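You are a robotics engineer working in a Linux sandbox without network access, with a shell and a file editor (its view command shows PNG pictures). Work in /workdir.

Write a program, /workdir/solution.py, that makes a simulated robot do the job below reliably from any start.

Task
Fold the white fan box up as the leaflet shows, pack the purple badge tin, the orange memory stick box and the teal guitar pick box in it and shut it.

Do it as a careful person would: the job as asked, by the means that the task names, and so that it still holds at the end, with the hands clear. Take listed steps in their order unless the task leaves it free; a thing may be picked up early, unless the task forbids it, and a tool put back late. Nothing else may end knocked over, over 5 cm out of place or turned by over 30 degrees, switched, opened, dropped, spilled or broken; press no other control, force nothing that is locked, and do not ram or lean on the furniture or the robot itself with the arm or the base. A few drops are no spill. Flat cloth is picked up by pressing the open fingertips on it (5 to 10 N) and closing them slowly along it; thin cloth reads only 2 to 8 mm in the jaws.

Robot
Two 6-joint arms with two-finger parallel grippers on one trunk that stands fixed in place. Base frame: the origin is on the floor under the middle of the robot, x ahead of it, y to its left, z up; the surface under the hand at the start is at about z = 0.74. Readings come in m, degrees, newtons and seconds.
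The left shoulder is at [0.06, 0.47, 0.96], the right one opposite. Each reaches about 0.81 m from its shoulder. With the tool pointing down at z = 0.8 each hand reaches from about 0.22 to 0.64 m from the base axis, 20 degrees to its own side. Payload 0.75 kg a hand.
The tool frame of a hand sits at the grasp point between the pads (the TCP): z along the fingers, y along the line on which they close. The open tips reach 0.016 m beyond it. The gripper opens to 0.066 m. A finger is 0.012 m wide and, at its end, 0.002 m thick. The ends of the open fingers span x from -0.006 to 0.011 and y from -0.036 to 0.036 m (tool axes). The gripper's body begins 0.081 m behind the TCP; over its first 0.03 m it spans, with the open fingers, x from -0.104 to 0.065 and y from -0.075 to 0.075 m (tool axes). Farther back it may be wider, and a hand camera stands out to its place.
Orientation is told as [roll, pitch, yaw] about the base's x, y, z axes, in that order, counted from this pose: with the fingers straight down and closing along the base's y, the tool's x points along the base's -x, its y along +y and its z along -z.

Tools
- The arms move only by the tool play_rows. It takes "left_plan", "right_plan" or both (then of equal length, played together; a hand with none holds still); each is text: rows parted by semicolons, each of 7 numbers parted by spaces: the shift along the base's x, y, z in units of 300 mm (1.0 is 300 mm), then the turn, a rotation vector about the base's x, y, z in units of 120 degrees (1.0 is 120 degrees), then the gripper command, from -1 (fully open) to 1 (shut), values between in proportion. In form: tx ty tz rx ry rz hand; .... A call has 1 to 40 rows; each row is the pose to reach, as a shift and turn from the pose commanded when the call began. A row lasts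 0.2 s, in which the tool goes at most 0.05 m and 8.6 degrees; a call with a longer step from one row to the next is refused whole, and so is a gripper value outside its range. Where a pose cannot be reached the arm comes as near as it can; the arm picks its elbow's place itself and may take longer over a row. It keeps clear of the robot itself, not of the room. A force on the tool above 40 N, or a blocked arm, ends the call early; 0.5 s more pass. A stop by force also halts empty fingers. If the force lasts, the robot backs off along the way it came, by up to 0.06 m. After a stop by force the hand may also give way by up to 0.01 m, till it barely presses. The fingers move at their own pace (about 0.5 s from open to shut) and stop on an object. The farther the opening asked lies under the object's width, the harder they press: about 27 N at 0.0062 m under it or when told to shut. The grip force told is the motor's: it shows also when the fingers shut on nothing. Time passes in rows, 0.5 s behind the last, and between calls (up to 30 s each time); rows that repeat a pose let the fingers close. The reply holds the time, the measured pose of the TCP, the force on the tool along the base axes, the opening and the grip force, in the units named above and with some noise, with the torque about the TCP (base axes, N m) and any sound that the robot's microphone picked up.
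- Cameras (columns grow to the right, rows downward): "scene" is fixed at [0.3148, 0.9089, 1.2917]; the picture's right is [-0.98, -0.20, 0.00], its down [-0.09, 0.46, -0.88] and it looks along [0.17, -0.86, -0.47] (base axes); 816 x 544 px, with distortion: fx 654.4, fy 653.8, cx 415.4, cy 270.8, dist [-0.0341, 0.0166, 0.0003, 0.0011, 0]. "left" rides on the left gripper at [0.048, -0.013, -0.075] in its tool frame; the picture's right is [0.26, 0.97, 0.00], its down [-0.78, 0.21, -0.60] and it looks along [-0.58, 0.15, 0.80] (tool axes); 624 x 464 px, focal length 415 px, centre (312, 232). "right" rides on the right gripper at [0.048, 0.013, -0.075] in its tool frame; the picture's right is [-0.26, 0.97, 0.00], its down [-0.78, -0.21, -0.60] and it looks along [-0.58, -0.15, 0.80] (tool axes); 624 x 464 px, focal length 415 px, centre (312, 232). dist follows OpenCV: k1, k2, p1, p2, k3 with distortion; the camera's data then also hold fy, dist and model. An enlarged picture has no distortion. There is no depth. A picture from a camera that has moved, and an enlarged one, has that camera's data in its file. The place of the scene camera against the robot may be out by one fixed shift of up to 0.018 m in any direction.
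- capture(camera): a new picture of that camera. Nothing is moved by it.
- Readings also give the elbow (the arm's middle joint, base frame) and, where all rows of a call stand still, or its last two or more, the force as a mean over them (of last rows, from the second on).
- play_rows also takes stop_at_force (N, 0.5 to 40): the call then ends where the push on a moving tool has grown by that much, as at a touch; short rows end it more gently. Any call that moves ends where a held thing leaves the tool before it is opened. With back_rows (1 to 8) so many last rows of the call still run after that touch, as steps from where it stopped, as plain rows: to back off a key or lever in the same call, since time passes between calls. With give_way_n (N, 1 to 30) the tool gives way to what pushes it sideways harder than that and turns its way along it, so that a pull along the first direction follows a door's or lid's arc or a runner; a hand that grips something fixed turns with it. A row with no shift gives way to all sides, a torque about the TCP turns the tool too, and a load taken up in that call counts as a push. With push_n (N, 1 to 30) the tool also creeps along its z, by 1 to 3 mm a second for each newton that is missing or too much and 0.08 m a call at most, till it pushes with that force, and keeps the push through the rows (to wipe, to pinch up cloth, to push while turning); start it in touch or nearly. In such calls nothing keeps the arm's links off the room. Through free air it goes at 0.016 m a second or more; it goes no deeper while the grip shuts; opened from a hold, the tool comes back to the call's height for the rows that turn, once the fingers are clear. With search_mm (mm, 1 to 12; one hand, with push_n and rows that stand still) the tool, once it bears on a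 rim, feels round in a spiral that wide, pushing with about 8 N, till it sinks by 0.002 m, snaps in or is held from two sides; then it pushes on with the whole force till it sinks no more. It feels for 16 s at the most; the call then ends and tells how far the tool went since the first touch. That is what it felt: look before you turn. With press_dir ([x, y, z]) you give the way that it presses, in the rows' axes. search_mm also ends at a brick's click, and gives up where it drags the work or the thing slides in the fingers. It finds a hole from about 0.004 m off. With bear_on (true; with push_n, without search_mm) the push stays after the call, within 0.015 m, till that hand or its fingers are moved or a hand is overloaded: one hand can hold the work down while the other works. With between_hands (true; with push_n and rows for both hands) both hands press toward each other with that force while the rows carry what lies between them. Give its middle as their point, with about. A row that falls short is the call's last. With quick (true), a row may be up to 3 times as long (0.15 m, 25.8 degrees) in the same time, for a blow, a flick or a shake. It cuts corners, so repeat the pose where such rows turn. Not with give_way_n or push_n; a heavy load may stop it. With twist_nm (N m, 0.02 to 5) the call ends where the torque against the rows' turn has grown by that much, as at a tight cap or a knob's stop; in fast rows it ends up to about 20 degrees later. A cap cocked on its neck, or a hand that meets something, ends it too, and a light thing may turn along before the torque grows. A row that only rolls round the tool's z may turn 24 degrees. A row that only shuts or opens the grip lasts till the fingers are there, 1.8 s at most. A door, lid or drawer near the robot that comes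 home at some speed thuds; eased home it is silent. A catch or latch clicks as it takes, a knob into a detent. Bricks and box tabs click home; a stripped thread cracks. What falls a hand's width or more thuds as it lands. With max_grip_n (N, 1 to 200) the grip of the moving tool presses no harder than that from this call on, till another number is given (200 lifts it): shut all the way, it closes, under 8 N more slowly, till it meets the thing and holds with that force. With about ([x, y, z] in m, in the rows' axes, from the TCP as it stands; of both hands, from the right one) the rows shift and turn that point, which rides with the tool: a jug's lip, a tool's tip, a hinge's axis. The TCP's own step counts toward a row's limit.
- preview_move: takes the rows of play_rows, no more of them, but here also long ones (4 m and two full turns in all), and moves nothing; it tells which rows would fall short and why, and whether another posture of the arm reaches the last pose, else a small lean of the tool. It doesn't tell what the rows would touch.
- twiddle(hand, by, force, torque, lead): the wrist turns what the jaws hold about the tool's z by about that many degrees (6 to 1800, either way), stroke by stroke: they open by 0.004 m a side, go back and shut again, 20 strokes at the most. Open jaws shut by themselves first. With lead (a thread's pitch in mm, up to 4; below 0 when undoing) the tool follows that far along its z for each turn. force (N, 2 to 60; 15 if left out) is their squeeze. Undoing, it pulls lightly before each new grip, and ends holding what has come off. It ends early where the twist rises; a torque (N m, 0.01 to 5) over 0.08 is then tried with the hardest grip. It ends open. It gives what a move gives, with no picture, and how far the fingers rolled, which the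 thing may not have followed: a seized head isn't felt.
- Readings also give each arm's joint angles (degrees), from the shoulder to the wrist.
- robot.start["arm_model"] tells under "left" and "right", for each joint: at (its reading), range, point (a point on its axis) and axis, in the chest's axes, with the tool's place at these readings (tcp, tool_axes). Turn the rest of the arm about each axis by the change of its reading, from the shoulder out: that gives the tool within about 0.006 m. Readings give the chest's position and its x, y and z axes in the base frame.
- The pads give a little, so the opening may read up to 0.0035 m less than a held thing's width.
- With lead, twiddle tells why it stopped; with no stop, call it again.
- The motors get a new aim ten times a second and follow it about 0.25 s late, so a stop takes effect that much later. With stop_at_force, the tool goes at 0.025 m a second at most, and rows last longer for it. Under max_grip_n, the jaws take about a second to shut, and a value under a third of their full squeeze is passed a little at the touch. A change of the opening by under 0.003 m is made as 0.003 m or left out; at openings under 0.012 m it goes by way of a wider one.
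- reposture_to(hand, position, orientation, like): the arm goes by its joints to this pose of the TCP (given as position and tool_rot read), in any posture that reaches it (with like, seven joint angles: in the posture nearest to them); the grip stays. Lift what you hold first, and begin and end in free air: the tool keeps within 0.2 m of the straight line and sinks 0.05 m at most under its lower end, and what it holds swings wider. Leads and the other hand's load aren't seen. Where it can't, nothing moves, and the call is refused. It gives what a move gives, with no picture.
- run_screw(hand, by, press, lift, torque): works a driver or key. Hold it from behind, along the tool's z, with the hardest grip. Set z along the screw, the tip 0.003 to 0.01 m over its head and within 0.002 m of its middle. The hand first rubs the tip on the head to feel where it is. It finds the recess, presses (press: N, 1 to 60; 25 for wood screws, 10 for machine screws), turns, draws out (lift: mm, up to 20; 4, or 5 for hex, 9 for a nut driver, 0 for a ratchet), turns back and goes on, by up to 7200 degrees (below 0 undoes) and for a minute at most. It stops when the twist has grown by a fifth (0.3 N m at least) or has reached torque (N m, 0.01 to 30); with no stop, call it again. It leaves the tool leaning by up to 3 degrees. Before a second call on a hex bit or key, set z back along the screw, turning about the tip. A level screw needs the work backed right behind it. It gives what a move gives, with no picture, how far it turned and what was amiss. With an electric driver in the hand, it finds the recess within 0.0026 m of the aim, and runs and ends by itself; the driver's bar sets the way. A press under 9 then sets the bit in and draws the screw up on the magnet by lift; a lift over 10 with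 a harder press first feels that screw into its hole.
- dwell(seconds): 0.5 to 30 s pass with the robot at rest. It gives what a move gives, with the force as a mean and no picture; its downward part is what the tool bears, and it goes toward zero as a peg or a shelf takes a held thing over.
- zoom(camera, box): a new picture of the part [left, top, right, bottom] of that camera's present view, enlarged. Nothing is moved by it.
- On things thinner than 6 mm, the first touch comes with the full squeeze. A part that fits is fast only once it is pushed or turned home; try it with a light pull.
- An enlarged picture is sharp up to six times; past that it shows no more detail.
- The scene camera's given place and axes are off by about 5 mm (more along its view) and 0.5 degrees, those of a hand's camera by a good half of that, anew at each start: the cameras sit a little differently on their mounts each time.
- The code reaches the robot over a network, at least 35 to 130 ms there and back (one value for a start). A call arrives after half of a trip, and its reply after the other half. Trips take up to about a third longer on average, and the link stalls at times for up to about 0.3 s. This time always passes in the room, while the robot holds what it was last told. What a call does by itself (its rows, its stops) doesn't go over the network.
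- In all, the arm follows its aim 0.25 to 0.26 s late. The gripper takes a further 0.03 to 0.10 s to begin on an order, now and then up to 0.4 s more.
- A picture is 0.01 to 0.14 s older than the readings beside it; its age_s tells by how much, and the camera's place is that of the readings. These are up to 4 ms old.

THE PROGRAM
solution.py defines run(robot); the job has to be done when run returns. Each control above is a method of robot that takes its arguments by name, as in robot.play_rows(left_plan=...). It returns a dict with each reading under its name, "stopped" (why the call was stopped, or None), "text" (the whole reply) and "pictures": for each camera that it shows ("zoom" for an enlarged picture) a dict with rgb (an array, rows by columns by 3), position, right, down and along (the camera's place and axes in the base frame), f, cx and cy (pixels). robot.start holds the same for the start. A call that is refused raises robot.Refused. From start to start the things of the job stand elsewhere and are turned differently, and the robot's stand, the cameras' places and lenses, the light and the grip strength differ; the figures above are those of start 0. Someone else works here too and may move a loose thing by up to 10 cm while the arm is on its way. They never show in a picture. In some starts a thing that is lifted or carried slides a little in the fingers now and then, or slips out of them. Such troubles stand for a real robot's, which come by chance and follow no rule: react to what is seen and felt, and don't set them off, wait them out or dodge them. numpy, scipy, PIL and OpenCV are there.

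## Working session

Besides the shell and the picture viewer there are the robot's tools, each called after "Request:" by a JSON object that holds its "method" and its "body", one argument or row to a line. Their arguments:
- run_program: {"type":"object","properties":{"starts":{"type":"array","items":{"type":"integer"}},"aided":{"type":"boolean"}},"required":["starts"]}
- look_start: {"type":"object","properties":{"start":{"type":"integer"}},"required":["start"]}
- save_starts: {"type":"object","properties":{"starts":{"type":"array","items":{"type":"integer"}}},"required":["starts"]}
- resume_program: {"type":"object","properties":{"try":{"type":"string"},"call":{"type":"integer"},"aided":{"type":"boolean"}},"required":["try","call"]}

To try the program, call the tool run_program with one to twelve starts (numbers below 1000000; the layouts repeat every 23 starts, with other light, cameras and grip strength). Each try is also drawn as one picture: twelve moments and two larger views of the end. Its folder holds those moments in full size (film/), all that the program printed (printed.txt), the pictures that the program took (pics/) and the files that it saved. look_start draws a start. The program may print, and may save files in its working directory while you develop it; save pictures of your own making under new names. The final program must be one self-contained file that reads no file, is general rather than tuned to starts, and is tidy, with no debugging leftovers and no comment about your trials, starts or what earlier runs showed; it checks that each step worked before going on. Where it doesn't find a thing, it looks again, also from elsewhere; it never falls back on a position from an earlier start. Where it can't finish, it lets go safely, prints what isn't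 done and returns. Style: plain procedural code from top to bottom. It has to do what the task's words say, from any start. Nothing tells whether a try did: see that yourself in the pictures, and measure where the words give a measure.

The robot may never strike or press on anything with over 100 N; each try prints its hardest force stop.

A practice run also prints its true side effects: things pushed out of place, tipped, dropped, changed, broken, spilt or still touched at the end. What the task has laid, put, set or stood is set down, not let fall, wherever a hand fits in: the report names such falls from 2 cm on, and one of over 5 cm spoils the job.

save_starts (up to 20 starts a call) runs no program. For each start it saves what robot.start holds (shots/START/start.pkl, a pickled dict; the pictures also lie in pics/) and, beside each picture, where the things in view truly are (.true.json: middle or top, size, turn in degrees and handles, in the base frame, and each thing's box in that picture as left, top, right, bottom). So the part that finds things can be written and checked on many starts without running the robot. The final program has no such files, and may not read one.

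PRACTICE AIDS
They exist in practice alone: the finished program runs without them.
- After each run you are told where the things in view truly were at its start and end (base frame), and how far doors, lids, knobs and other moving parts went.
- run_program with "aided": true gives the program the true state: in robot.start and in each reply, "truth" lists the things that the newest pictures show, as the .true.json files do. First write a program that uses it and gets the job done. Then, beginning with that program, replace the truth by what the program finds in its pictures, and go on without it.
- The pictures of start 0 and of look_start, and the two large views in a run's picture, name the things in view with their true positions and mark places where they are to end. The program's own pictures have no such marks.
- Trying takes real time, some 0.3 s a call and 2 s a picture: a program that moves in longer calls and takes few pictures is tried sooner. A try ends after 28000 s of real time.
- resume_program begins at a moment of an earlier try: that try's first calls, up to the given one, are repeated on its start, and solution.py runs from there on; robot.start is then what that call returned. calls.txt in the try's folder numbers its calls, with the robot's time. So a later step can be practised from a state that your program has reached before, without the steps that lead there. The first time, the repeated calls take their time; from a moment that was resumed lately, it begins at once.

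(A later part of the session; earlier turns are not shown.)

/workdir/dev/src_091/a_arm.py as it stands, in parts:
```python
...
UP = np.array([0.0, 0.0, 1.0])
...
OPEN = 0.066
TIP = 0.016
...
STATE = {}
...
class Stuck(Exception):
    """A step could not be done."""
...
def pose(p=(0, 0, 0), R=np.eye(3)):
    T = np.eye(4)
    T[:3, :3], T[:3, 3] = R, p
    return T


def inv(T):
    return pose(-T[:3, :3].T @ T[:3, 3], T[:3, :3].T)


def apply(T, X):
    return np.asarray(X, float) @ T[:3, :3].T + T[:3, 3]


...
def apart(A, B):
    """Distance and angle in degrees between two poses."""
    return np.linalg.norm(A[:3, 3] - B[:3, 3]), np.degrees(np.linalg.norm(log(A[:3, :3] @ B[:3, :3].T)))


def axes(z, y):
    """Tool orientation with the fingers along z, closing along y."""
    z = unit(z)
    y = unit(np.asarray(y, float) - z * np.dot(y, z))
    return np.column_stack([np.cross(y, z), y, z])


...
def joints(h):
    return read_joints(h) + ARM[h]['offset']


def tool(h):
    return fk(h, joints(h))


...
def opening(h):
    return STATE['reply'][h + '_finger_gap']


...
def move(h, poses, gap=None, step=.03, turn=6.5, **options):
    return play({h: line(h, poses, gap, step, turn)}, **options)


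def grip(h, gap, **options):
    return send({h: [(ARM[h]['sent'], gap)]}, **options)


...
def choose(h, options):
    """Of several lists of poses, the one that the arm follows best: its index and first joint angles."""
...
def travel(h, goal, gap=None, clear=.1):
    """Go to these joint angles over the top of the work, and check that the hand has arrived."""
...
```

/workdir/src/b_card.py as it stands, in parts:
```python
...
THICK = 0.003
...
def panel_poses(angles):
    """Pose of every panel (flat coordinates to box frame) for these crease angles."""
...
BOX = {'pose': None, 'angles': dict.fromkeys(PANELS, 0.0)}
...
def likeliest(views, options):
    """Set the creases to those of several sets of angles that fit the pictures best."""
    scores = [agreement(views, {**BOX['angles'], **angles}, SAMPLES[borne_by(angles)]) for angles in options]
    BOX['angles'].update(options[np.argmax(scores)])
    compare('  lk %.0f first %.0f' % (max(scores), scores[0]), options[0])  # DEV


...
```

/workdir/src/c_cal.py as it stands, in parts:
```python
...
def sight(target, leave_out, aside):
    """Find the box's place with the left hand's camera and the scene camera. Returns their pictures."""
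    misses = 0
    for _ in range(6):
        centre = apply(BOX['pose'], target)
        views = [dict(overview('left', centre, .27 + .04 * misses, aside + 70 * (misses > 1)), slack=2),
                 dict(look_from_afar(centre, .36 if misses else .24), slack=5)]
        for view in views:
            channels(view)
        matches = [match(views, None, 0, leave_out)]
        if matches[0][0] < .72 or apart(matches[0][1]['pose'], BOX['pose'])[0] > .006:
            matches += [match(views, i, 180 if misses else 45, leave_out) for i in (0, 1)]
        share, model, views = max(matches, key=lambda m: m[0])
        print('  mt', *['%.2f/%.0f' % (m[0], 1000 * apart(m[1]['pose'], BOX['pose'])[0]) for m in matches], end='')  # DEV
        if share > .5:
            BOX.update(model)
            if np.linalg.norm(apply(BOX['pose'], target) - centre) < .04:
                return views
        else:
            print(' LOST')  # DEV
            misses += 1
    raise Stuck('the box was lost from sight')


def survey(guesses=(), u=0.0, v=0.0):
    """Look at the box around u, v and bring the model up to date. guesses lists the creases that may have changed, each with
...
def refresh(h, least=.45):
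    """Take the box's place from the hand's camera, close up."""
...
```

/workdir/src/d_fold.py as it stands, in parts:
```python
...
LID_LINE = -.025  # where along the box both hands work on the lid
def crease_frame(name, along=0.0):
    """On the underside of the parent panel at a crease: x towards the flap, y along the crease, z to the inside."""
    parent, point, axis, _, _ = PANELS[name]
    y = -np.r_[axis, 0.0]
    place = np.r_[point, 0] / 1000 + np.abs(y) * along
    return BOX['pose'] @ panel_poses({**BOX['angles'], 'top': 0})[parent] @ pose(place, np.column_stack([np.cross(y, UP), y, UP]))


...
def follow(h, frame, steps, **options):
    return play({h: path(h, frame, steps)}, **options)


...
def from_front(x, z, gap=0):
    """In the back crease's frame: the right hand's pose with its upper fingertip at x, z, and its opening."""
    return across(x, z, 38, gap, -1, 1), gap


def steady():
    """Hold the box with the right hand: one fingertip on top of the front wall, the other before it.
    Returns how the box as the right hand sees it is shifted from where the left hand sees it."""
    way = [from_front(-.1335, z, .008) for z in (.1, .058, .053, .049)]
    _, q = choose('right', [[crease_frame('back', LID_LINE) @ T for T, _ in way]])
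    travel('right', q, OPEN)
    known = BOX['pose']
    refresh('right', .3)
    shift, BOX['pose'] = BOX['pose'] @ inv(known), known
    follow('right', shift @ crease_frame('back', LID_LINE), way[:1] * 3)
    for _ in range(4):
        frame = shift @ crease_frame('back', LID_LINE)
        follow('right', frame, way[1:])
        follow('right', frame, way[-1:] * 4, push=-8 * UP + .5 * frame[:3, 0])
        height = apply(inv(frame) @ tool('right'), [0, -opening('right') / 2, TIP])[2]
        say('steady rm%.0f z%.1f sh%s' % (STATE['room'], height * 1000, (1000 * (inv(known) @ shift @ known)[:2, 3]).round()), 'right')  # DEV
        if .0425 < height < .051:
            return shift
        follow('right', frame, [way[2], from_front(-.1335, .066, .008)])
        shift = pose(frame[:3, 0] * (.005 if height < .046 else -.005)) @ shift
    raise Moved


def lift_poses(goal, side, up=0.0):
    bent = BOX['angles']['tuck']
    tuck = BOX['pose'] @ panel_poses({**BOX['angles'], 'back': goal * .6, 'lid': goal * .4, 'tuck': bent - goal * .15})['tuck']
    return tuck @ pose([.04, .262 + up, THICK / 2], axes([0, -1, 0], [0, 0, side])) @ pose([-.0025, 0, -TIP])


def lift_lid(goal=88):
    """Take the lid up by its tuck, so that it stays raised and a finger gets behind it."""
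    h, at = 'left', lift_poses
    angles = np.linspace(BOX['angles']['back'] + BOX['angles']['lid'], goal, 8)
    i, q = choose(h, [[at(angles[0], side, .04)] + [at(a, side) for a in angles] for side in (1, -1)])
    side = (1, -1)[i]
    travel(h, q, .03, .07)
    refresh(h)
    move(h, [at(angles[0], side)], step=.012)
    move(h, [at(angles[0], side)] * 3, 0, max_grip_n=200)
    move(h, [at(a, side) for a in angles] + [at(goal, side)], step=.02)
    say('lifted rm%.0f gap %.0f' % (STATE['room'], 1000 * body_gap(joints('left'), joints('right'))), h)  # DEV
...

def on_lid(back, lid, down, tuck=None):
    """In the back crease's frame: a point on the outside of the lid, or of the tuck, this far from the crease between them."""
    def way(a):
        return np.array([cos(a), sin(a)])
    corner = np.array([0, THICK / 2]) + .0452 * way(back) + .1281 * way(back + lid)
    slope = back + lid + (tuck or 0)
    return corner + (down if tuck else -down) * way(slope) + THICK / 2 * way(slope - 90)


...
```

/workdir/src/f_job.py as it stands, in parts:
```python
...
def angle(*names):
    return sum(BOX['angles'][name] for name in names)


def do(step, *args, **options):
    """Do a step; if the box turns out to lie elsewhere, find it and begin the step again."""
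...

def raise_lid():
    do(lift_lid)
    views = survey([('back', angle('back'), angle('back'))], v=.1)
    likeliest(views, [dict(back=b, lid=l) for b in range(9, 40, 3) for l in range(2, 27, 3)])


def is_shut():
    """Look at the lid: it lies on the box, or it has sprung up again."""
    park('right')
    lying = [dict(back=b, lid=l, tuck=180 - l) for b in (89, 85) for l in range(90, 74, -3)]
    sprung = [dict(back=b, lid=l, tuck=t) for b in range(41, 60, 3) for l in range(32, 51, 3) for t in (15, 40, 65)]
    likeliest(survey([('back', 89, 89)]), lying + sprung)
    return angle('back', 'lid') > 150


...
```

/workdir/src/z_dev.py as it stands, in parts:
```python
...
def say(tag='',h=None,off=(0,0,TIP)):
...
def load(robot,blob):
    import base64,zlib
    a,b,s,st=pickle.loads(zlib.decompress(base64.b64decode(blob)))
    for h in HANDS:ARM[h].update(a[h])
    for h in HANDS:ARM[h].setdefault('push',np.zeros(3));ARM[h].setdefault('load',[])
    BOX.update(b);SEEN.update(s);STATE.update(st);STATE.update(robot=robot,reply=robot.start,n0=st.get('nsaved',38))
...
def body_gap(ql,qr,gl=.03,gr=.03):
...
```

```bash
cd /workdir; cat src/e_goods.py; cat dev/m1.py; cat dev/build.py; cat dev/final.py
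```

```text
# ---------------------------------------------------------------- the goods
# A good's frame: origin in the middle of its underside, x along its length.

GOODS = {'badge tin': (.05, .05, .018), 'memory stick box': (.07, .032, .017), 'pick box': (.052, .038, .017)}
BOARD = .009
# Each good's place u, v in the box, the heading of the fingers there (0: closing along v) and the turns of the grasps that suit it
SLOTS = {'badge tin': (-.027, -.012, 90, range(0, 360, 30)), 'memory stick box': (0, .039, 0, (0, 180)),
         'pick box': (.032, -.012, 90, (0, 180))}


def solid(name):
    """Corner points of a good."""
    length, width, height = GOODS[name]
    if length == width:
        return np.array([(width / 2 * cos(a), width / 2 * sin(a), z) for a in range(0, 360, 10) for z in (0, height)])
    return corners((-length / 2, length / 2), (-width / 2, width / 2), (0, height))


def colours(view):
    """Masks of what has the colour of each good, of the board and of the table."""
    r, g, b = np.log(cv2.GaussianBlur(view['rgb'].astype(np.float32), (0, 0), 1) + 12).transpose(2, 0, 1)
    red, blue = r - g, b - g
    return {'badge tin': (blue > .27) & (blue > red + .05), 'memory stick box': (red > .55) & (blue < -.2) & (r > 4.3),
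            'pick box': (red < -.38) & (np.abs(blue) < .17), 'board': (red > .1) & (blue < -.05),
            'table': (red > -.42) & (red + blue < -.12) & (red < .05) & (blue > -.45)}


def on_plane(view, px, z):
    C = view_pose(view)
    rays = pixel_rays(view, C, np.asarray(px, float))
    return C[:3, 3] + rays * ((z - C[2, 3]) / np.minimum(rays[:, 2], -.05))[:, None]


def fit_outline(view, name, px, z):
    """Pose of a good, resting at height z, whose outline matches the hull of these pixels; and the misfit in mm.
    Its sides may be too dark to show their colour."""
    C = view_pose(view)
    ways = np.array([(cos(a), sin(a)) for a in range(0, 360, 10)])
    extreme = px[(px @ ways.T).argmax(0)]
    blocked = cv2.dilate(np.pad(view['hidden'][1:-1, 1:-1], 1, constant_values=1), np.ones((7, 7), np.uint8))
    whole = blocked[extreme[:, 1], extreme[:, 0]] == 0
    middle = on_plane(view, [extreme.mean(0)], z + .012)[0]
    per_mm = view['f'] / project(view, C, middle[None])[1][0] / 1000

    def at(x):
        return pose([middle[0] + x[0] / 1000, middle[1] + x[1] / 1000, z], rot(UP, x[2]))

    def misfit(x):
        model = project(view, C, apply(at(x), solid(name)))[0] @ ways.T
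        seen, top, sides = (extreme * ways).sum(1) + .5, model[1::2].max(0), model.max(0)
        return np.r_[(np.maximum(seen - sides, 0) + whole * np.minimum(seen - top, 0)) / per_mm, x[:2] * .02]
    best = min((least_squares(misfit, [0, 0, yaw], loss='soft_l1', max_nfev=25) for yaw in (1, 46, 91, 136)), key=lambda r: r.cost)
    return at(best.x), np.sqrt((best.fun ** 2).sum() / whole.sum()) if whole.mean() > .4 else np.inf


def locate(view, name):
    """The pose of a good in this picture, or None."""
    masks = colours(view)
    mask = cv2.morphologyEx((masks[name] & (view['hidden'] == 0)).astype(np.uint8), cv2.MORPH_OPEN, np.ones((2, 2), np.uint8))
    reach = int(.012 * view['f'] / (view_pose(view)[2, 3] - TABLE - .02))
    _, labels, stats, _ = cv2.connectedComponentsWithStats(cv2.dilate(mask, np.ones((reach, reach), np.uint8)))
    for label in 1 + np.argsort(-stats[1:, cv2.CC_STAT_AREA])[:4]:
        px = np.argwhere((labels == label) & (mask > 0))[:, ::-1]
        x, y, _ = on_plane(view, [px.mean(0)], TABLE + .02)[0]
        if len(px) < 150 or not (.2 < x < .8 and abs(y) < .7):
            continue
        hull = cv2.fillConvexPoly(np.zeros_like(mask), cv2.convexHull(px.astype(np.int32)), 1)
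        around = (cv2.dilate(hull, np.ones((2 * reach, 2 * reach), np.uint8)) > hull) & (view['hidden'] == 0)
        on_board = masks['board'][around].sum() > .5 * around.sum()
        T, misfit = fit_outline(view, name, px, TABLE + (THICK if on_card([x, y, TABLE]) else BOARD * on_board))
        print('m%.1f' % misfit, end=' ')  # DEV
        if misfit < 4:
            return T
    return None


def on_card(point):
    u, v, _ = apply(inv(BOX['pose']), point)
    return abs(u) < .085 and -.06 < v < .27


def find_good(name, last=None):
    """Look for a good where it was last seen, then over the rest of the table."""
    spots = [(.42, -.13), (.4, .1), (.42, -.28), (.37, .33), (.55, -.1), (.55, .15), (.33, -.1)]
    for aside in (0, 70):
        for spot in ([] if last is None else [last[:2, 3]]) + spots:
            h = 'left' if spot[1] > .05 else 'right'
            make_way(h)
            T = locate(overview(h, np.r_[spot, TABLE + .01], .25 if isinstance(spot, np.ndarray) else .34, aside), name)
            if T is not None:
                good_error(name, T)  # DEV
                return T
    raise Stuck('the %s was not found' % name)


def make_way(h):
    """Park the other hand, if it is near the middle."""
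    other = HANDS[h == 'left']
    if abs(aim(other)[1, 3]) < .33 or aim(other)[2, 3] < .95:
        park(other)


def grasp(turn, tilt, sway=0):
    """Tool pose in a good's frame; at turn 0 the fingers close across its width."""
    R = rot(UP, turn) @ rot([1, 0, 0], sway) @ rot([0, 1, 0], tilt) @ DOWN
    return pose([0, 0, .0055 + .004 * abs(sin(tilt)) + .01 * abs(sin(sway))] - R @ [.0025, 0, TIP], R)


def easiest(h, options):
    """Of a dict of tool poses, the joint room and key of the one that the arm takes most easily."""
    rated = [(min(joint_room(h, q), joint_room(h, ik(h, lifted(T, .07), q)), 15), np.abs(q - ARM[h]['q']).max(), key)
             for key, T in options.items() for q in postures(h, T) if q[4] > 0]
    return max(rated, default=(-99, 0, None), key=lambda r: r[0] - r[1] / 60)[::2]


def plan_packing(name, T):
    """The grasp with which the left hand takes a good and, in the box frame, the tool pose in which it sets it down; or None."""
    u, v, closing, turns = SLOTS[name]
    room, turn = easiest('left', {turn: T @ grasp(turn, 0) for turn in turns})
    slots = {spin: pose([u, v, THICK]) @ grasp(spin, 0) for spin in (closing, closing + 180)}
    return (grasp(turn, 0), slots[easiest('left', {spin: BOX['pose'] @ S for spin, S in slots.items()})[1]]) if room > 3 else None


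def free_spot():
    """A bare spot of the table that both hands reach."""
    make_way('left')
    view = overview('left', np.array([.34, .09, TABLE]), .33)
    bare = np.pad(colours(view)['table'] & (view['hidden'] == 0), 1)
    disc = np.array([(r * cos(a), r * sin(a), 0) for r in (.012, .028, .046) for a in range(0, 360, 12)])
    spots = [np.array([x, y, TABLE]) for x in np.arange(.3, .41, .02) for y in np.arange(0, .2, .015)]
    for spot in sorted(spots, key=lambda p: np.linalg.norm(p - shoulder('right'))):
        px = np.clip(project(view, view_pose(view), spot + disc)[0] + 1.5, 0, np.array(bare.shape[::-1]) - 1).astype(int)
        if np.hypot(*(spot - shoulder('left'))[:2]) < .53 and bare[px[:, 1], px[:, 0]].mean() > .97:
            return spot
    raise Stuck('there is no bare spot between the hands')


def plan_relay(name, T, spot):
    """The hand and grasp that take a good from where it lies, and the tool pose in which they set it on this spot."""
    length, width, _ = GOODS[name]
    turns = range(0, 360, 30 if length == width else 90 if length < .055 else 180)
    for sway, steepest in ((0, 25), (0, 33), (8, 33), (15, 33), (15, 41)):
        rated = []
        for h in HANDS:
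            for tilt in (t for t in (0, 15, -15, 25, -25, 33, -33, 41, -41) if abs(t) <= steepest):
                goals = {spin: pose(spot) @ grasp(spin, tilt) for spin in range(0, 360, 20)}
                here, turn = easiest(h, {(turn, s): T @ grasp(turn, tilt, s) for turn in turns for s in {sway, -sway}})
                there, spin = easiest(h, goals)
                if min(here, there) > 2:
                    rated.append((min(here, there) - abs(tilt), h, grasp(turn[0], tilt, turn[1]), goals[spin]))
        if rated:
            return max(rated, key=lambda r: r[0])[1:]
    raise Stuck('the %s is out of reach' % name)


def take(h, name, T, G):
    """Pick a good up with this grasp. Returns the tool pose in which it was taken, or None if the hand is empty."""
    make_way(h)
    travel(h, choose(h, [[T @ G @ pose([0, 0, -.06]), T @ G]])[1], OPEN, .06)
    seen = locate(look(h), name)
    for aside in (.035, -.035):
        if seen is None:
            with suppress(Stuck):
                move(h, [T @ G @ pose([.02, aside, -.12])])
                seen = locate(look(h), name)
    if seen is None or apart(seen, T)[0] > .03:
        return None
    good_error(name, seen)  # DEV
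    length, width, _ = GOODS[name]
    turn = (heading((inv(T) @ seen)[:, 0]) + 90) % 180 - 90
    if abs(turn) > 25 and length != width:
        return None
    T = pose(seen[:3, 3], T[:3, :3] @ rot(UP, turn * (length != width)))
    across_it = length if abs(G[0, 1]) > .7 else width
    move(h, [T @ G @ pose([0, 0, -back]) for back in (.05, .035, .018, 0)], min(across_it + .022, OPEN), step=.012)
    settle(h, .0015)
    move(h, [T @ G] * 7, 0, max_grip_n=10)
    say('took %s' % name, h)  # DEV
    if abs(opening(h) + .001 - across_it) > .006:
        release(h)
        return None
    ARM[h]['load'] = [apply(inv(G), solid(name) * [1.15, 1.15, 1])]
    move(h, [lifted(T @ G, .02), lifted(T @ G, .06)], step=.015)
    return T @ G


def release(h):
    move(h, [aim(h)] * 3, min(opening(h) + .009, OPEN))
    move(h, [aim(h) @ pose([0, 0, -.025]), lifted(aim(h), .07)], step=.015)
    ARM[h]['load'] = []


def go_over(h, T):
    travel(h, choose(h, [[lifted(T, .06), T]])[1], clear=.06)


def set_down(h, T):
    """Lower what the hand holds, if it is still there, until the tool is at this pose, and let go."""
    if opening(h) > .02:
        move(h, [lifted(T, .02), lifted(T, .005)], step=.012)
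        settle(h, .0015)
        move(h, [T] * 3, push=-1.5 * UP)
        say('set', h)  # DEV
    release(h)


def is_packed(name, T):
    u, v, _ = apply(inv(BOX['pose']) @ T, solid(name)).T
    return np.abs(u).max() < .068 and v.min() > -.047 and v.max() < .063


def main(robot):
    job(robot)
import sys,glob,base64,zlib
# build.py experiment.py [state.pkl]
s=''.join(open(f).read() for f in sorted(glob.glob('/workdir/src/*.py')))
if len(sys.argv)>2:s+='\nBLOB=%r\n'%base64.b64encode(zlib.compress(open(glob.glob(sys.argv[2])[0],'rb').read()))
else:s+='\nBLOB=None\n'
s+=open(sys.argv[1]).read()
compile(s,'solution.py','exec');open('/workdir/solution.py','w').write(s)
import glob,re,sys
s=''.join(open(f).read() for f in sorted(glob.glob('/workdir/src/[a-y]*.py')))
out=[]
for l in s.split('\n'):
    if l.endswith('# DEV'):continue
    if l.endswith('  # DEV+'):l=re.sub(r'^(\s*)[\w, ]+ = ',r'\1',l[:-8])
    out.append(l)
s='\n'.join(out).replace('def job(robot, first=0):\n','def run(robot):\n    set_up(robot)\n').rstrip('\n')+'\n'
s=re.sub(r'\n{4,}','\n\n\n',s)
compile(s,'solution.py','exec');open(sys.argv[1] if len(sys.argv)>1 else '/workdir/solution.py','w').write(s)
```

```bash
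cd /workdir; cat dev/m2.py; cat runs/094*/log.txt | head -60; cat dev/top.py; cat dev/lib.py; cat dev/lint.py
```

```text
def main(robot):
    STATE['tail']=40
    make_way('right')
    for x,zs,down,back,gap in ((-.1335,.049,8,.5,.008),(-.1335,.049,8,2.5,.008),(-.1335,.047,8,2,.008),(-.1335,.047,8,2,.012),(-.1315,.047,8,2,.012)):
        way = [from_front(x, z, gap) for z in (.1, .058, .053, zs)]
        _, q = choose('right', [[crease_frame('back', LID_LINE) @ T for T, _ in way]])
        travel('right', q, OPEN)
        refresh('right', .3)
        frame=crease_frame('back', LID_LINE)
        grip('right',gap,max_grip_n=200)
        follow('right', frame, way);say('down','right')
        follow('right', frame, way[-1:] * 4, push=-down * UP + back * frame[:3, 0]);say('press %.1f'%(1000*apply(inv(frame) @ tool('right'), [0, -opening('right') / 2, TIP])[2]),'right')
        follow('right', frame, [from_front(x,z,.016) for z in (.05,.053,.06,.1)])
r0.79/1 down t990 @[-4 7] | tip [-29 -69 45] err [-1 -1 -1] F [-1 -10 6] gap 8/0N
press 47.3 t991 @[-4 7] | tip [-28 -68 45] err [-1 -1 -2] F [-1 -4 10] gap 8/2N
r0.81/0 down t998 @[-5 7] | tip [-29 -68 45] err [-2 0 -1] F [-1 -3 4] gap 7/1N
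press 47.6 t999 @[-5 7] | tip [-28 -68 45] err [-1 -1 -1] F [0 5 3] gap 8/2N
r0.77/1 down t1006 @[-4 8] | tip [-29 -68 45] err [-1 -0 1] F [-0 -7 5] gap 9/0N
press 47.2 t1007 @[-4 8] | tip [-29 -67 44] err [-1 1 -0] F [-2 -7 15] gap 10/4N
r0.81/2 down t1014 @[-4 9] | tip [-28 -69 44] err [-0 1 0] F [-1 -6 6] gap 12/1N
press 47.1 t1015 @[-4 9] | tip [-28 -69 43] err [-0 0 -0] F [-1 -2 8] gap 13/3N
r0.80/3 down t1022 @[-4 10] | tip [-28 -67 44] err [-0 0 0] F [-3 -11 7] gap 12/1N
press 47.1 t1023 @[-4 10] | tip [-28 -67 43] err [-0 1 -0] F [-1 0 15] gap 12/2N
SAVED state call 650
exec(open('/workdir/dev/lib.py').read())
def top(pic,res=.005):
    xs,ys=np.arange(1.15,-.05,-res),np.arange(1.0,-.6,-res)
    X=np.stack(np.meshgrid(xs,ys,indexing='ij')+(np.full((len(xs),len(ys)),TABLE),),-1) if isinstance(np.meshgrid(xs,ys),tuple) else np.stack(np.meshgrid(xs,ys,indexing='ij')+[np.full((len(xs),len(ys)),TABLE)],-1)
    px,z=project(pic,camera_pose(pic),X.reshape(-1,3));px=px.reshape(len(xs),len(ys),2).astype('f4')
    im=cv2.remap(pic['rgb'][...,::-1].copy(),px[...,0],px[...,1],cv2.INTER_LINEAR)
    P=lambda x,y:(int((1.0-y)/res),int((1.15-x)/res))
    for x in (.2,.4,.6,.8,1.0):cv2.line(im,P(x,1),P(x,-.6),(255,255,255),1) if x in(.2,.6,1.) else 0
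    for y in (-.4,0,.4,.8):cv2.line(im,P(0,y),P(1.15,y),(255,255,255),1)
    for y in (.47,-.47):cv2.circle(im,P(.06,y),4,(0,0,255),-1)
    return im
ims=[]
for s in map(int,sys.argv[1:]):
    st=pickle.load(open('shots/%d/start.pkl'%s,'rb'));im=top(st['pictures']['scene']);cv2.putText(im,str(s),(4,18),0,.7,(0,255,255),2);ims.append(im)
while len(ims)%5:ims.append(ims[0]*0)
cv2.imwrite('dev/v.png',np.vstack([np.hstack(ims[i:i+5]) for i in range(0,len(ims),5)]))
import glob,sys,json,os
exec(''.join(open(f).read() for f in sorted(glob.glob('/workdir/src/*.py'))))
class Lazy(dict):
    def __missing__(s,k):
        if k=='rgb':s[k]=cv2.imread(s['file'])[...,::-1].copy()
        elif k=='hidden':s[k]=cv2.imdecode(s['hid'],0).astype('f4')
        else:raise KeyError(k)
        return s[k]
def full(w):
    w=Lazy(w);w['rgb'];w['hidden'];return dict(w)
def load_views(run):
    p=glob.glob('/workdir/runs/%s_*/views.pkl'%run)[0] if '/' not in run else run
    v,a,s,b=pickle.load(open(p,'rb'))
    for h in HANDS:ARM[h].update(a[h])
    SEEN.update(s);BOX.update(b);out=[]
    files=sorted((f for f in glob.glob(os.path.dirname(p)+'/pics/*.png') if not os.path.basename(f).startswith('000_')),key=lambda f:int(os.path.basename(f).split('_')[0]))
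    files=files[len(files)-len(v):]
    for k,(w,*rest) in enumerate(v):
        w=Lazy(w)
        if 'call' in w:
            w['hid']=w.pop('hidden')
            w['file']=files[k]
        else:w['hidden']=w['hidden'].astype('f4')
        out.append((w,*rest))
    return out
import ast,sys,builtins,symtable
src=open(sys.argv[1]).read();top=symtable.symtable(src,'x','exec')
G={s.get_name() for s in top.get_symbols() if s.is_assigned() or s.is_imported() or s.is_namespace()}
used=set()
def walk(t):
    for s in t.get_symbols():
        n=s.get_name()
        if (s.is_global() or t is top) and s.is_referenced():
            used.add(n)
            if n not in G and not hasattr(builtins,n):print('undefined',n,'in',t.get_name())
    for c in t.get_children():walk(c)
walk(top)
print('unused globals',G-used-{'run'})
for f in ast.walk(ast.parse(src)):
    if isinstance(f,ast.FunctionDef):
        st={n.id for n in ast.walk(f) if isinstance(n,ast.Name) and isinstance(n.ctx,ast.Store)}|{a.arg for a in f.args.args}
        ld={n.id for n in ast.walk(f) if isinstance(n,ast.Name) and isinstance(n.ctx,ast.Load)}
        if st-ld-{'_'}:print('unused in',f.name,st-ld-{'_'})
print(len(src.split('\n')),'lines; longest',max(map(len,src.split('\n'))))
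```

```bash
cd /workdir; for r in runs/09[012]_*; do echo $r; grep -A30 '== fold_tuck' $r/log.txt | grep -E 'steady|lifted|lk |LOST|Stopped|lid rm' | cut -c1-200; done
```

```text
runs/090_start10
runs/090_start2
runs/090_start3
runs/090_start5
runs/090_start6
runs/090_start7
r0.68/7 steady rm14 t1058 @[-4 -9] | tip [-33 -76 43] err [-1 -3 -4] F [-1 10 3] gap 13/3N
r0.68/2 lifted rm20 gap 52 t1066 Lid=21 tk=55 @[-2 -11] | tip [42 90 181] err [-0 4 2] F [-9 6 4] gap 2/31N
  lk 194 first -31 B=24 Lid=11 |pe 3 7 1.2 TRUE T=84(86) F=89(93)
lid rm20 side 1 t1086 B=91 Lid=46 @[-3 -8] | tip [-23 34 81] err [-0 5 -1] F [5 4 -3] gap 61/0N
  lk 59 first 59 B=89 Lid=90 tk=90 |pe 3 4 1.1 TRUE beL=90(84) T=84(86) F=89(93) beR=89(84)
  lk 61 first 61 B=89 Lid=90 tk=90 |pe 4 4 1.2 TRUE T=84(86) F=89(93) beL=89(84)
runs/090_start8
r0.67/11 steady rm13 t1127 @[-2 -11] | tip [-36 -79 42] err [-1 -3 -5] F [1 7 2] gap 13/9N
r1.00/1 lifted rm23 gap 45 t1137 Lid=16 tk=58 @[-1 -12] | tip [44 90 179] err [1 5 1] F [-7 6 4] gap 2/29N
  lk 171 first -56 B=24 Lid=8 |pe 2 11 1.1 TRUE T=82(88) I=97(93) Lid=3(8) tk=62(66)
lid rm18 side 1 t1158 B=91 Lid=46 @[-3 -11] | tip [-20 36 80] err [2 8 -2] F [5 3 -4] gap 61/0N
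  lk 68 first 68 B=89 Lid=90 tk=90 |pe 6 10 0.8 TRUE beL=89(83) T=82(88) tk=87(90) I=97(93) beR=89(84)
  lk 91 first 91 B=89 Lid=90 tk=90 |pe 6 11 0.8 TRUE T=82(88) Lid=93(90) tk=87(90) I=97(93) beL=89(83)
runs/090_start9
r0.68/6 steady rm13 t1260 @[-3 -4] | tip [-35 -72 42] err [-1 -2 -4] F [-1 2 2] gap 12/12N
r0.85/1 lifted rm22 gap 45 t1270 Lid=20 tk=59 @[-1 -3] | tip [43 95 180] err [0 8 1] F [-9 7 4] gap 2/33N
  lk 210 first -44 B=27 Lid=5 |pe 4 0 0.3 TRUE T=84(87) F=89(94) Lid=10(5)
lid rm19 side 1 t1291 B=91 Lid=46 @[-4 -1] | tip [-22 35 82] err [0 7 -1] F [6 3 -4] gap 62/0N
  lk 31 first 31 B=89 Lid=90 tk=90 |pe 4 -2 -0.2 TRUE Lid=93(90) beL=89(83) T=84(87) tk=87(90) F=89(94) beR=89(84)
  lk 64 first 64 B=89 Lid=90 tk=90 |pe 4 -3 -0.2 TRUE T=84(87) Lid=93(90) tk=87(90) F=89(94) beL=89(83)
runs/091_start10
r0.52/5 steady rm14 t1120 @[8 5] | tip [-24 -73 38] err [-2 -8 -8] F [1 3 2] gap 8/0N
r0.92/2 lifted rm21 gap 46 t1129 Lid=15 @[11 -2] | tip [43 92 180] err [1 6 1] F [-7 6 4] gap 2/33N
  lk 158 first -23 B=24 Lid=2 |pe -9 -6 -0.7 TRUE T=81(87) I=98(93) wL=94(91)
lid rm16 side 1 t1150 B=91 Lid=42 @[10 1] | tip [-20 36 80] err [2 7 -2] F [5 4 -3] gap 61/0N
  lk 120 first 120 B=89 Lid=90 tk=90 |pe -7 -4 0.5 TRUE T=81(87) I=98(93) beL=90(83)
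  lk 94 first 94 B=89 Lid=90 tk=90 |pe -9 -4 -0.0 TRUE T=82(87) I=98(93) beL=90(83)
runs/091_start11
runs/091_start12
r0.53/6 steady rm14 t1051 @[-2 14] | tip [-26 -70 36] err [-3 -7 -11] F [0 -1 -0] gap 10/0N
r0.73/3 lifted rm22 gap 35 t1060 Lid=14 @[-1 4] | tip [42 89 178] err [-1 4 -0] F [-9 6 3] gap 2/28N
  lk 407 first -138 B=24 Lid=2 |pe 1 -16 -1.5 TRUE T=84(87)
lid rm16 side -1 t1089 B=91 Lid=34 @[1 3] | tip [-26 35 83] err [2 7 0] F [5 4 -1] gap 62/0N
  mt 0.47/6 0.11/44 0.29/53 LOST
  lk 135 first -17 B=53 Lid=38 tk=40 |pe -2 -14 -1.1 TRUE T=84(87) tk=-0(40) Lid=42(38) beR=86(83)
r0.45/8 steady rm10 t1157 tk=-0 @[2 14] | tip [-22 -71 41] err [-4 -3 -6] F [1 3 1] gap 9/0N
lid rm25 side 1 t1168 B=79 Lid=62 @[4 8] | tip [-24 29 83] err [-1 1 -0] F [-1 0 -3] gap 62/2N
runs/091_start13
runs/091_start2
r0.74/1 steady rm13 t1127 @[2 1] | tip [-27 -71 41] err [-1 -3 -5] F [-0 2 2] gap 12/9N
r0.86/3 lifted rm19 gap 52 t1136 Lid=29 tk=52 @[6 0] | tip [43 94 180] err [0 7 0] F [-8 6 2] gap 2/31N
  lk 159 first -20 B=21 Lid=14 |pe -3 -5 -0.9 TRUE T=84(87) tk=55(58)
lid rm20 side 1 t1158 B=91 Lid=46 @[3 4] | tip [-23 35 81] err [-0 7 -1] F [6 4 -3] gap 62/0N
  lk 180 first 180 B=89 Lid=90 tk=90 |pe -2 -5 -0.3 TRUE T=83(87) tk=87(90) sL=89(92) beL=89(83)
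  lk 73 first 73 B=89 Lid=90 tk=90 |pe -3 -4 -0.2 TRUE tk=86(90) beL=89(83)
runs/091_start3
r0.82/5 steady rm13 t1061 @[2 5] | tip [-25 -66 43] err [-1 -2 -4] F [-0 4 3] gap 11/9N
r0.82/2 lifted rm20 gap 40 t1070 Lid=24 tk=55 @[5 5] | tip [44 91 179] err [1 5 -0] F [-8 6 3] gap 2/21N
  lk 121 first -0 B=27 Lid=2 |pe -5 -11 -0.6 TRUE T=84(87) Lid=7(2)
lid rm19 side 1 t1093 B=91 Lid=47 @[5 11] | tip [-21 36 81] err [2 7 -2] F [6 4 -3] gap 62/0N
  lk 107 first 107 B=89 Lid=90 tk=90 |pe -5 -9 -0.8 TRUE beL=89(82) T=84(86) beR=89(83)
  lk 122 first 122 B=89 Lid=90 tk=90 |pe -6 -10 -0.8 TRUE T=84(86) beL=89(82)
runs/091_start5
r0.75/6 steady rm14 t1020 @[-3 -3] | tip [-31 -75 43] err [-0 -3 -4] F [0 7 4] gap 11/11N
r0.86/1 lifted rm21 gap 46 t1030 Lid=23 tk=56 @[-1 -3] | tip [42 90 180] err [-1 3 1] F [-11 6 4] gap 2/33N
  lk 184 first -64 B=27 Lid=2 |pe 2 -2 -0.2 TRUE T=84(88) Lid=8(2)
lid rm18 side 1 t1050 B=91 Lid=46 @[-2 1] | tip [-22 37 80] err [1 8 -3] F [4 3 -3] gap 62/0N
  lk 84 first 84 B=89 Lid=90 tk=90 |pe 2 -1 -0.5 TRUE beL=90(83) T=84(88) beR=90(83)
  lk 82 first 82 B=89 Lid=90 tk=90 |pe 2 -1 -0.5 TRUE T=84(89) beL=89(83)
runs/091_start6
r0.74/5 steady rm14 t1087 @[-8 -9] | tip [-31 -74 42] err [-0 -2 -4] F [0 4 4] gap 11/9N
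r0.86/3 lifted rm20 gap 53 t1096 Lid=22 tk=56 @[-6 -12] | tip [44 94 180] err [1 7 1] F [-6 6 3] gap 2/24N
  lk 215 first -62 B=21 Lid=11 |pe 7 7 0.3 TRUE T=83(87) I=96(93) tk=57(60)
lid rm19 side 1 t1116 B=91 Lid=46 @[-7 -7] | tip [-22 35 80] err [0 6 -2] F [6 3 -4] gap 61/0N
  lk 110 first 110 B=89 Lid=90 tk=90 |pe 8 7 0.0 TRUE beL=90(84) T=83(87) I=96(93) beR=90(83)
  lk 114 first 114 B=89 Lid=90 tk=90 |pe 9 7 0.2 TRUE T=84(87) I=96(93) beL=90(84)
runs/092_start11
r0.81/2 steady rm14 z47.3 sh[2 -1] t996 @[1 5] | tip [-25 -71 44] err [-0 -2 -2] F [1 4 4] gap 10/3N
r1.00/1 lifted rm20 gap 42 t1006 Lid=23 tk=54 @[3 4] | tip [44 91 179] err [1 5 0] F [-7 5 2] gap 2/30N
  lk 132 first -9 B=21 Lid=11 |pe -1 -5 -0.4 TRUE T=83(87) I=96(93) Lid=7(11) tk=58(61)
lid rm17 side 1 t1027 B=91 Lid=46 @[1 5] | tip [-21 36 81] err [1 7 -2] F [6 4 -3] gap 62/0N
  lk 165 first 157 B=89 Lid=87 tk=93 |pe -1 -5 -0.5 TRUE T=83(87) Lid=90(87) tk=90(93) I=96(93) beL=90(84)
  lk 112 first 112 B=89 Lid=90 tk=90 |pe -3 -6 -0.5 TRUE T=83(87) I=96(93) beL=90(84)
runs/092_start12
r0.68/2 steady rm14 z46.3 sh[-2 1] t1049 @[-6 -4] | tip [-31 -69 43] err [-1 -2 -4] F [-0 2 2] gap 11/9N
r0.68/2 lifted rm21 gap 42 t1059 Lid=16 tk=58 @[-5 -2] | tip [43 94 180] err [1 7 1] F [-8 7 3] gap 2/28N
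  lk 213 first -68 B=27 Lid=2 |pe 6 -1 0.7 TRUE T=83(88) I=96(93)
lid rm19 side 1 t1079 B=91 Lid=46 @[-6 1] | tip [-20 36 82] err [3 7 -1] F [7 2 -3] gap 62/0N
  lk 102 first 102 B=89 Lid=90 tk=90 |pe 5 -0 0.4 TRUE beL=90(83) T=83(88) I=96(93) beR=90(83)
  lk 115 first 115 B=89 Lid=90 tk=90 |pe 7 -0 0.6 TRUE T=83(88) I=96(93) beL=90(83)
runs/092_start13
r0.77/2 steady rm14 z47.0 sh[0 -2] t955 @[-2 3] | tip [-26 -72 44] err [0 -2 -2] F [1 3 4] gap 9/2N
r0.96/2 lifted rm20 gap 48 t964 Lid=26 tk=52 @[1 3] | tip [42 92 181] err [-0 5 2] F [-8 5 4] gap 2/33N
  lk 155 first -59 B=27 Lid=8 |pe 2 -3 -1.2 TRUE T=85(88) tk=56(61) Lid=14(8)
lid rm19 side 1 t986 B=91 Lid=45 tk=56 @[-1 1] | tip [-21 33 82] err [1 4 -0] F [6 3 -2] gap 62/0N
  lk 101 first 101 B=89 Lid=90 tk=90 |pe 2 -3 -1.2 TRUE beL=89(84) T=85(88) tk=87(90) beR=89(83)
  lk 118 first 118 B=89 Lid=90 tk=90 |pe 3 -1 -1.2 TRUE tk=86(90) beL=89(84)
runs/092_start14
runs/092_start15
r0.70/2 steady rm13 z48.1 sh[0 -2] t1132 @[5 2] | tip [-25 -72 45] err [1 -2 -1] F [2 9 5] gap 10/10N
r0.00/0 lifted rm21 gap 38 t1142 Lid=58 tk=47 @[4 1] | tip [43 88 177] err [1 2 -2] F [-8 5 -0] gap 2/27N
  mt 0.46/8 0.49/9 0.45/8 LOST
  lk 265 first -74 B=15 Lid=20 |pe -7 -6 -1.2 TRUE T=82(88) F=89(92) I=97(93) B=10(15)
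lid rm18 side 1 t1182 B=57 Lid=82 tk=58 @[8 3] | tip [-18 39 85] err [5 11 3] F [3 7 5] gap 61/0N
  mt 0.13/1 0.24/19 0.06/172 LOST
  mt 0.21/6 0.19/29 0.20/100 LOST
  mt 0.14/7 0.13/97 0.22/97 LOST
  mt 0.15/7 0.21/131 0.28/98 LOST
  mt 0.17/9 0.19/131 0.09/177 LOST
  mt 0.20/7 0.37/58 0.23/99 LOST
Stopped: the box was lost from sight. Not done: shut.
runs/092_start16
r0.78/1 steady rm13 z48.9 sh[-1 1] t1034 @[-5 2] | tip [-27 -68 46] err [1 -1 -1] F [1 2 7] gap 11/3N
r1.00/1 lifted rm21 gap 37 t1044 Lid=30 tk=56 @[-4 1] | tip [42 92 179] err [-0 6 0] F [-10 5 4] gap 2/22N
  lk 250 first -54 B=24 Lid=11 |pe 4 -1 -0.5 TRUE T=81(88) I=98(93) tk=59(64) Lid=14(11)
lid rm18 side 1 t1064 B=91 Lid=48 tk=59 @[-4 1] | tip [-23 31 81] err [-1 2 -1] F [5 3 -3] gap 62/0N
  lk 82 first 82 B=89 Lid=90 tk=90 |pe 7 -2 -0.4 TRUE beL=89(84) T=81(88) I=98(93) beR=89(84)
  lk 95 first 95 B=89 Lid=90 tk=90 |pe 8 -1 -0.5 TRUE T=82(88) tk=87(90) I=98(93) beL=89(84)
runs/092_start17
r0.80/3 steady rm13 z49.3 sh[-3 0] t1084 @[-6 -3] | tip [-33 -67 46] err [-1 0 -0] F [0 11 5] gap 10/3N
r1.00/0 lifted rm21 gap 45 t1094 Lid=23 tk=54 @[-5 -4] | tip [43 94 180] err [0 7 1] F [-7 6 4] gap 2/32N
  lk 136 first -64 B=24 Lid=11 |pe 5 3 0.8 TRUE T=84(88) tk=57(61)
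lid rm20 side 1 t1114 B=91 Lid=46 tk=57 @[-6 -4] | tip [-20 35 80] err [2 7 -2] F [7 4 -4] gap 61/0N
  lk 91 first 91 B=89 Lid=90 tk=90 |pe 5 5 0.4 TRUE beL=89(83) T=84(88) tk=87(90) beR=89(83)
  lk 107 first 107 B=89 Lid=90 tk=90 |pe 7 5 0.4 TRUE T=84(88) tk=87(90) beL=89(83)
runs/092_start18
r0.82/2 steady rm14 z47.1 sh[-1 -1] t993 @[-6 4] | tip [-29 -71 44] err [-1 -2 -2] F [1 10 4] gap 9/14N
r0.00/0 lifted rm22 gap 32 t1003 Lid=68 tk=42 @[-5 4] | tip [42 88 173] err [-1 3 -5] F [-6 5 0] gap 2/33N
  mt 0.36/2 0.33/2 0.35/28 LOST
  mt 0.47/7 0.47/8 0.40/25 LOST
  mt 0.36/3 0.08/74 0.42/26 LOST
  mt 0.40/3 0.40/2 0.38/26 LOST
  mt 0.34/3 0.35/2 0.36/24 LOST
  mt 0.37/3 0.36/2 0.36/23 LOST
Stopped: the box was lost from sight. Not done: shut.
```

```bash
cd /workdir; python3 - <<'E'
import re
p='src/d_fold.py';s=open(p).read()
old=s[s.index("def steady():"):s.index("def on_lid(")]
new='''def steady():
    """Hold the box with the right hand: one fingertip on top of the front wall, the other before it.
    Returns how the box as the right hand sees it is shifted from where the left hand sees it."""
    way = [from_front(-.1335, z, .008) for z in (.1, .058, .053, .047)]
    _, q = choose('right', [[crease_frame('back', LID_LINE) @ T for T, _ in way]])
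    travel('right', q, OPEN)
    known = BOX['pose']
    refresh('right', .3)
    shift, BOX['pose'] = BOX['pose'] @ inv(known), known
    for _ in range(4):
        frame = shift @ crease_frame('back', LID_LINE)
        grip('right', .008, max_grip_n=200)
        follow('right', frame, way)
        follow('right', frame, way[-1:] * 4, push=-8 * UP + 2 * frame[:3, 0])
        height = apply(inv(frame) @ tool('right'), [0, -opening('right') / 2, TIP])[2]
        say('steady rm%.0f z%.1f sh%s' % (STATE['room'], height * 1000, (1000 * (inv(known) @ shift @ known)[:2, 3]).round()), 'right')  # DEV
        if .0425 < height < .051:
            return shift
        follow('right', frame, [from_front(-.1335, z, .016) for z in (.05, .053, .06, .1)])
        shift = pose(frame[:3, 0] * (.005 if height < .046 else -.005)) @ shift
    raise Moved


def lift_lid():
    """Take the lid up by its tuck, so that it stays raised and a finger gets behind it."""
    h, creases = 'left', ('back', 'lid', 'tuck')
    start = np.array([BOX['angles'][name] for name in creases])
    raised, rest = np.array([62, 26, start[2] - 13]), np.array([26, 12, start[2] - 6])

    def at(angles, side, up=0.0):
        tuck = BOX['pose'] @ panel_poses({**BOX['angles'], **dict(zip(creases, angles))})['tuck']
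        return tuck @ pose([.04, .262 + up, THICK / 2], axes([0, -1, 0], [0, 0, side])) @ pose([-.0025, 0, -TIP])
    way = np.linspace(start, raised, 8)
    i, q = choose(h, [[at(start, side, .04)] + [at(a, side) for a in way] for side in (1, -1)])
    side = (1, -1)[i]
    travel(h, q, .03, .07)
    refresh(h)
    move(h, [at(start, side)], step=.012)
    move(h, [at(start, side)] * 3, 0, max_grip_n=200)
    move(h, [at(a, side) for a in way] + [at(raised, side)], step=.02)
    say('lifted rm%.0f gap %.0f' % (STATE['room'], 1000 * body_gap(joints('left'), joints('right'))), h)  # DEV
    move(h, [at(a, side) for a in np.linspace(raised, rest, 5)], step=.02)
    move(h, [at(rest, side)] * 2 + [at(rest, side, .04)], .024)
    BOX['angles'].update(back=24, lid=8)


'''
s=s.replace(old,new);open(p,'w').write(s)
p='src/f_job.py';s=open(p).read()
old=s[s.index("def raise_lid():"):s.index("def is_shut():")]
new='''def raise_lid():
    for _ in range(3):
        do(lift_lid)
        views = survey([('back', angle('back'), angle('back'))], v=.1)
        likeliest(views, [dict(back=b, lid=l) for b in range(0, 40, 3) for l in range(2, 33, 3)])
        if angle('back') > 17:
            return
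    raise Stuck('the lid does not stay raised')


'''
s=s.replace(old,new);open(p,'w').write(s)
p='src/c_cal.py';s=open(p).read()
s=s.replace("""        if share > .5:
            BOX.update(model)""","""        if share > (.3 if misses and apart(model['pose'], BOX['pose'])[0] < .012 else .5):
            BOX.update(model)""")
open(p,'w').write(s)
E
python3 dev/top.py 14 0 3 7 9; cat runs/092_start14/log.txt | head -30; cat shots/14/*scene.true.json shots/14/pics/*scene.true.json 2>/dev/null | head -c 3000
```

```text
blank None 280 0.8107142857142857
ENDED None
NOT THERE left 0
left 0.78 [ 0.   -0.16  0.3   0.71 -1.26  0.25] [ 3.2  -1.65  3.47  3.01 -0.12 -0.14]
scene 0.77 [-3.11 -2.11  8.78  1.25  6.7   4.79]
== get_ready t58 box 319 133 -73 
SAVED t1 call 26
  mt 0.07/4 0.91/55 0.91/55  mt 0.92/0 sv 0.92 []  |pe 3 3 -0.5
brought 2.5 t76 box 397 357 -76 
  mt 0.89/14 0.89/14 0.89/14 sv 0.89 []  |pe 3 2 -0.7
brought 2.5 t86 box 410 392 -76 
ENDED stopped in row 11 (left hand): the force on the tool passed its limit 
NOT THERE left 0
ENDED stopped in row 2 (left hand): the force on the tool passed its limit a
NOT THERE left 0
ENDED stopped in row 3 (left hand): the force on the tool passed its limit a
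NOT THERE left 0
Stopped: the left arm is blocked. Not done: raise sides, fold ears, crease front, fold front, pack goods, fold wings, fold tuck, shut.
Traceback (most recent call last):
  File "solution.py", line 1953, in job
    step()
    ~~~~^^
  File "solution.py", line 1775, in raise_sides
    lay_out()
    ~~~~~~~^^
  File "solution.py", line 1729, in lay_out
    free = do(nudge, 'left', turn, height)
  File "solution.py", line 1704, in do
    result = step(*args, **options)
  File "solution.py", line 1160, in nudge
{"time_s": 0.0, "things": [{"name": "white fan box", "centre": [0.319, 0.133, 0.741], "size": [0.173, 0.138, 0.003], "yaw": -73.0, "tilt": 0, "foot_top_z": [0.74, 0.743], "box": [301, 286, 372, 319]}, {"name": "purple badge tin", "centre": [0.589, -0.166, 0.758], "size": [0.05, 0.05, 0.018], "yaw": 64.0, "tilt": 0, "foot_top_z": [0.749, 0.767], "box": [352, 365, 376, 384]}, {"name": "white fan box inside", "top": [0.32, 0.134, 0.743], "size": [0.146, 0.101], "yaw": -73.0}, {"name": "orange memory stick box", "centre": [0.539, -0.102, 0.757], "size": [0.07, 0.032, 0.017], "yaw": 45.0, "tilt": 0, "foot_top_z": [0.749, 0.766], "box": [343, 347, 377, 365]}, {"name": "teal guitar pick box", "centre": [0.468, -0.066, 0.757], "size": [0.052, 0.038, 0.017], "yaw": 61.0, "tilt": 0, "foot_top_z": [0.749, 0.766], "box": [328, 333, 356, 351]}, {"name": "white fan box front wall", "centre": [0.231, 0.107, 0.741], "moves": "turns", "axis": [-0.29, 0.96, 0.0], "pivot": [0.253, 0.113, 0.741], "now": -0.0, "shut_open": [90.0, 0.0], "box": [284, 284, 323, 314]}, {"name": "white fan box wall top", "centre": [0.206, 0.099, 0.741], "moves": "turns", "axis": [-0.29, 0.96, 0.0], "pivot": [0.21, 0.1, 0.741], "now": -0.0, "shut_open": [90.0, 0.0], "box": [283, 285, 307, 312]},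 {"name": "white fan box right front ear", "centre": [0.26, 0.002, 0.741], "handles": [[0.238, -0.001, 0.741]], "moves": "turns", "axis": [-0.29, 0.96, 0.0], "pivot": [0.288, 0.009, 0.741], "now": -0.0, "shut_open": [90.0, 0.0], "box": [275, 312, 302, 322]}, {"name": "white fan box right side", "centre": [0.35, 0.029, 0.741], "moves": "turns", "axis": [-0.96, -0.29, 0.0], "pivot": [0.344, 0.05, 0.741], "now": 0.0, "shut_open": [90.0, 0.0], "box": [296, 314, 353, 327]}, {"name": "white fan box inner wall", "centre": [0.182, 0.092, 0.741], "handles": [[0.168, 0.088, 0.741]], "moves": "turns", "axis": [-0.29, 0.96, 0.0], "pivot": [0.203, 0.098, 0.741], "now": -0.0, "shut_open": [90.0, 0.0], "box": [267, 284, 304, 312]}, {"name": "white fan box left front ear", "centre": [0.197, 0.21, 0.741], "handles": [[0.178, 0.195, 0.741]], "moves": "turns", "axis": [-0.29, 0.96, 0.0], "pivot": [0.224, 0.219, 0.741], "now": -0.0, "shut_open": [90.0, 0.0], "box": [304, 278, 329, 286]}, {"name": "white fan box back wall", "centre": [0.407, 0.16, 0.741], "moves": "turns", "axis": [0.29, -0.96, 0.0], "pivot": [0.385, 0.153, 0.741], "now": -0.0, "shut_open": [90.0, 0.0], "box": [354, 290, 389, 321]}, {"name": "white fan box left side", "centre": [0.287, 0.238, 0.741], "moves": "turns", "axis": [0.96, 0.29, 0.0], "pivot": [0.294, 0.216, 0.741], "now": 0.0, "shut_open": [90.0, 0.0], "box": [325, 280, 376, 290]}, {"name": "white fan box right back ear", "centre": [0.438, 0.055, 0.741], "handles": [[0.455, 0.065, 0.741]], "moves": "turns", "axis": [0.29, -0.96, 0.0], "pivot": [0.413, 0.047, 0.741], "now": 0.0, "shut_open": [90.0, 0.0], "box": [347, 319, 373, 328]}, {"name": "brown goods board", "centre": [0.533, -0.11, 0.744
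```

View /workdir/dev/v.png

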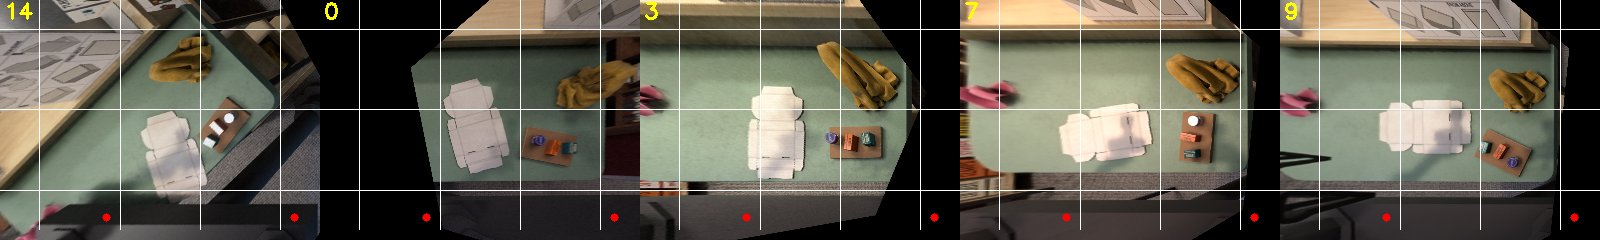

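```bash
cd /workdir; ls shots/14 shots/14/pics; python3 - <<'E'
import cv2,numpy as np,glob,json
ims=[cv2.imread(glob.glob('shots/%d/pics/*scene.png'%s)[0]) for s in (14,0,3,7)]
cv2.imwrite('dev/v.png',np.vstack([np.hstack(ims[:2]),np.hstack(ims[2:])]))
for s in (14,0):
    t=json.load(open(glob.glob('shots/%d/**/*scene.true.json'%s,recursive=True)[0]))
    for x in t['things']:
        if not x['name'].startswith('white fan box '):print(s,{k:v for k,v in x.items() if k!='box'})
E
```

```text
shots/14:
pics
start.pkl

shots/14/pics:
000_left.json
000_left.png
000_left.true.json
000_right.json
000_right.png
000_right.true.json
000_scene.json
000_scene.png
000_scene.true.json
14 {'name': 'white fan box', 'centre': [0.319, 0.133, 0.741], 'size': [0.173, 0.138, 0.003], 'yaw': -73.0, 'tilt': 0, 'foot_top_z': [0.74, 0.743]}
14 {'name': 'purple badge tin', 'centre': [0.589, -0.166, 0.758], 'size': [0.05, 0.05, 0.018], 'yaw': 64.0, 'tilt': 0, 'foot_top_z': [0.749, 0.767]}
14 {'name': 'orange memory stick box', 'centre': [0.539, -0.102, 0.757], 'size': [0.07, 0.032, 0.017], 'yaw': 45.0, 'tilt': 0, 'foot_top_z': [0.749, 0.766]}
14 {'name': 'teal guitar pick box', 'centre': [0.468, -0.066, 0.757], 'size': [0.052, 0.038, 0.017], 'yaw': 61.0, 'tilt': 0, 'foot_top_z': [0.749, 0.766]}
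14 {'name': 'brown goods board', 'centre': [0.533, -0.11, 0.744], 'size': [0.15, 0.24, 0.009], 'yaw': 52.0, 'tilt': 0, 'foot_top_z': [0.74, 0.749]}
0 {'name': 'white fan box', 'centre': [0.459, 0.238, 0.741], 'size': [0.173, 0.138, 0.003], 'yaw': -75.0, 'tilt': 0, 'foot_top_z': [0.74, 0.743]}
0 {'name': 'purple badge tin', 'centre': [0.434, -0.022, 0.758], 'size': [0.05, 0.05, 0.018], 'yaw': -180.0, 'tilt': 0, 'foot_top_z': [0.749, 0.767]}
0 {'name': 'orange memory stick box', 'centre': [0.399, -0.094, 0.757], 'size': [0.07, 0.032, 0.017], 'yaw': 161.0, 'tilt': 0, 'foot_top_z': [0.749, 0.766]}
0 {'name': 'teal guitar pick box', 'centre': [0.397, -0.174, 0.757], 'size': [0.052, 0.038, 0.017], 'yaw': 177.0, 'tilt': 0, 'foot_top_z': [0.749, 0.766]}
0 {'name': 'brown goods board', 'centre': [0.408, -0.096, 0.744], 'size': [0.15, 0.24, 0.009], 'yaw': 168.0, 'tilt': 0, 'foot_top_z': [0.74, 0.749]}
```

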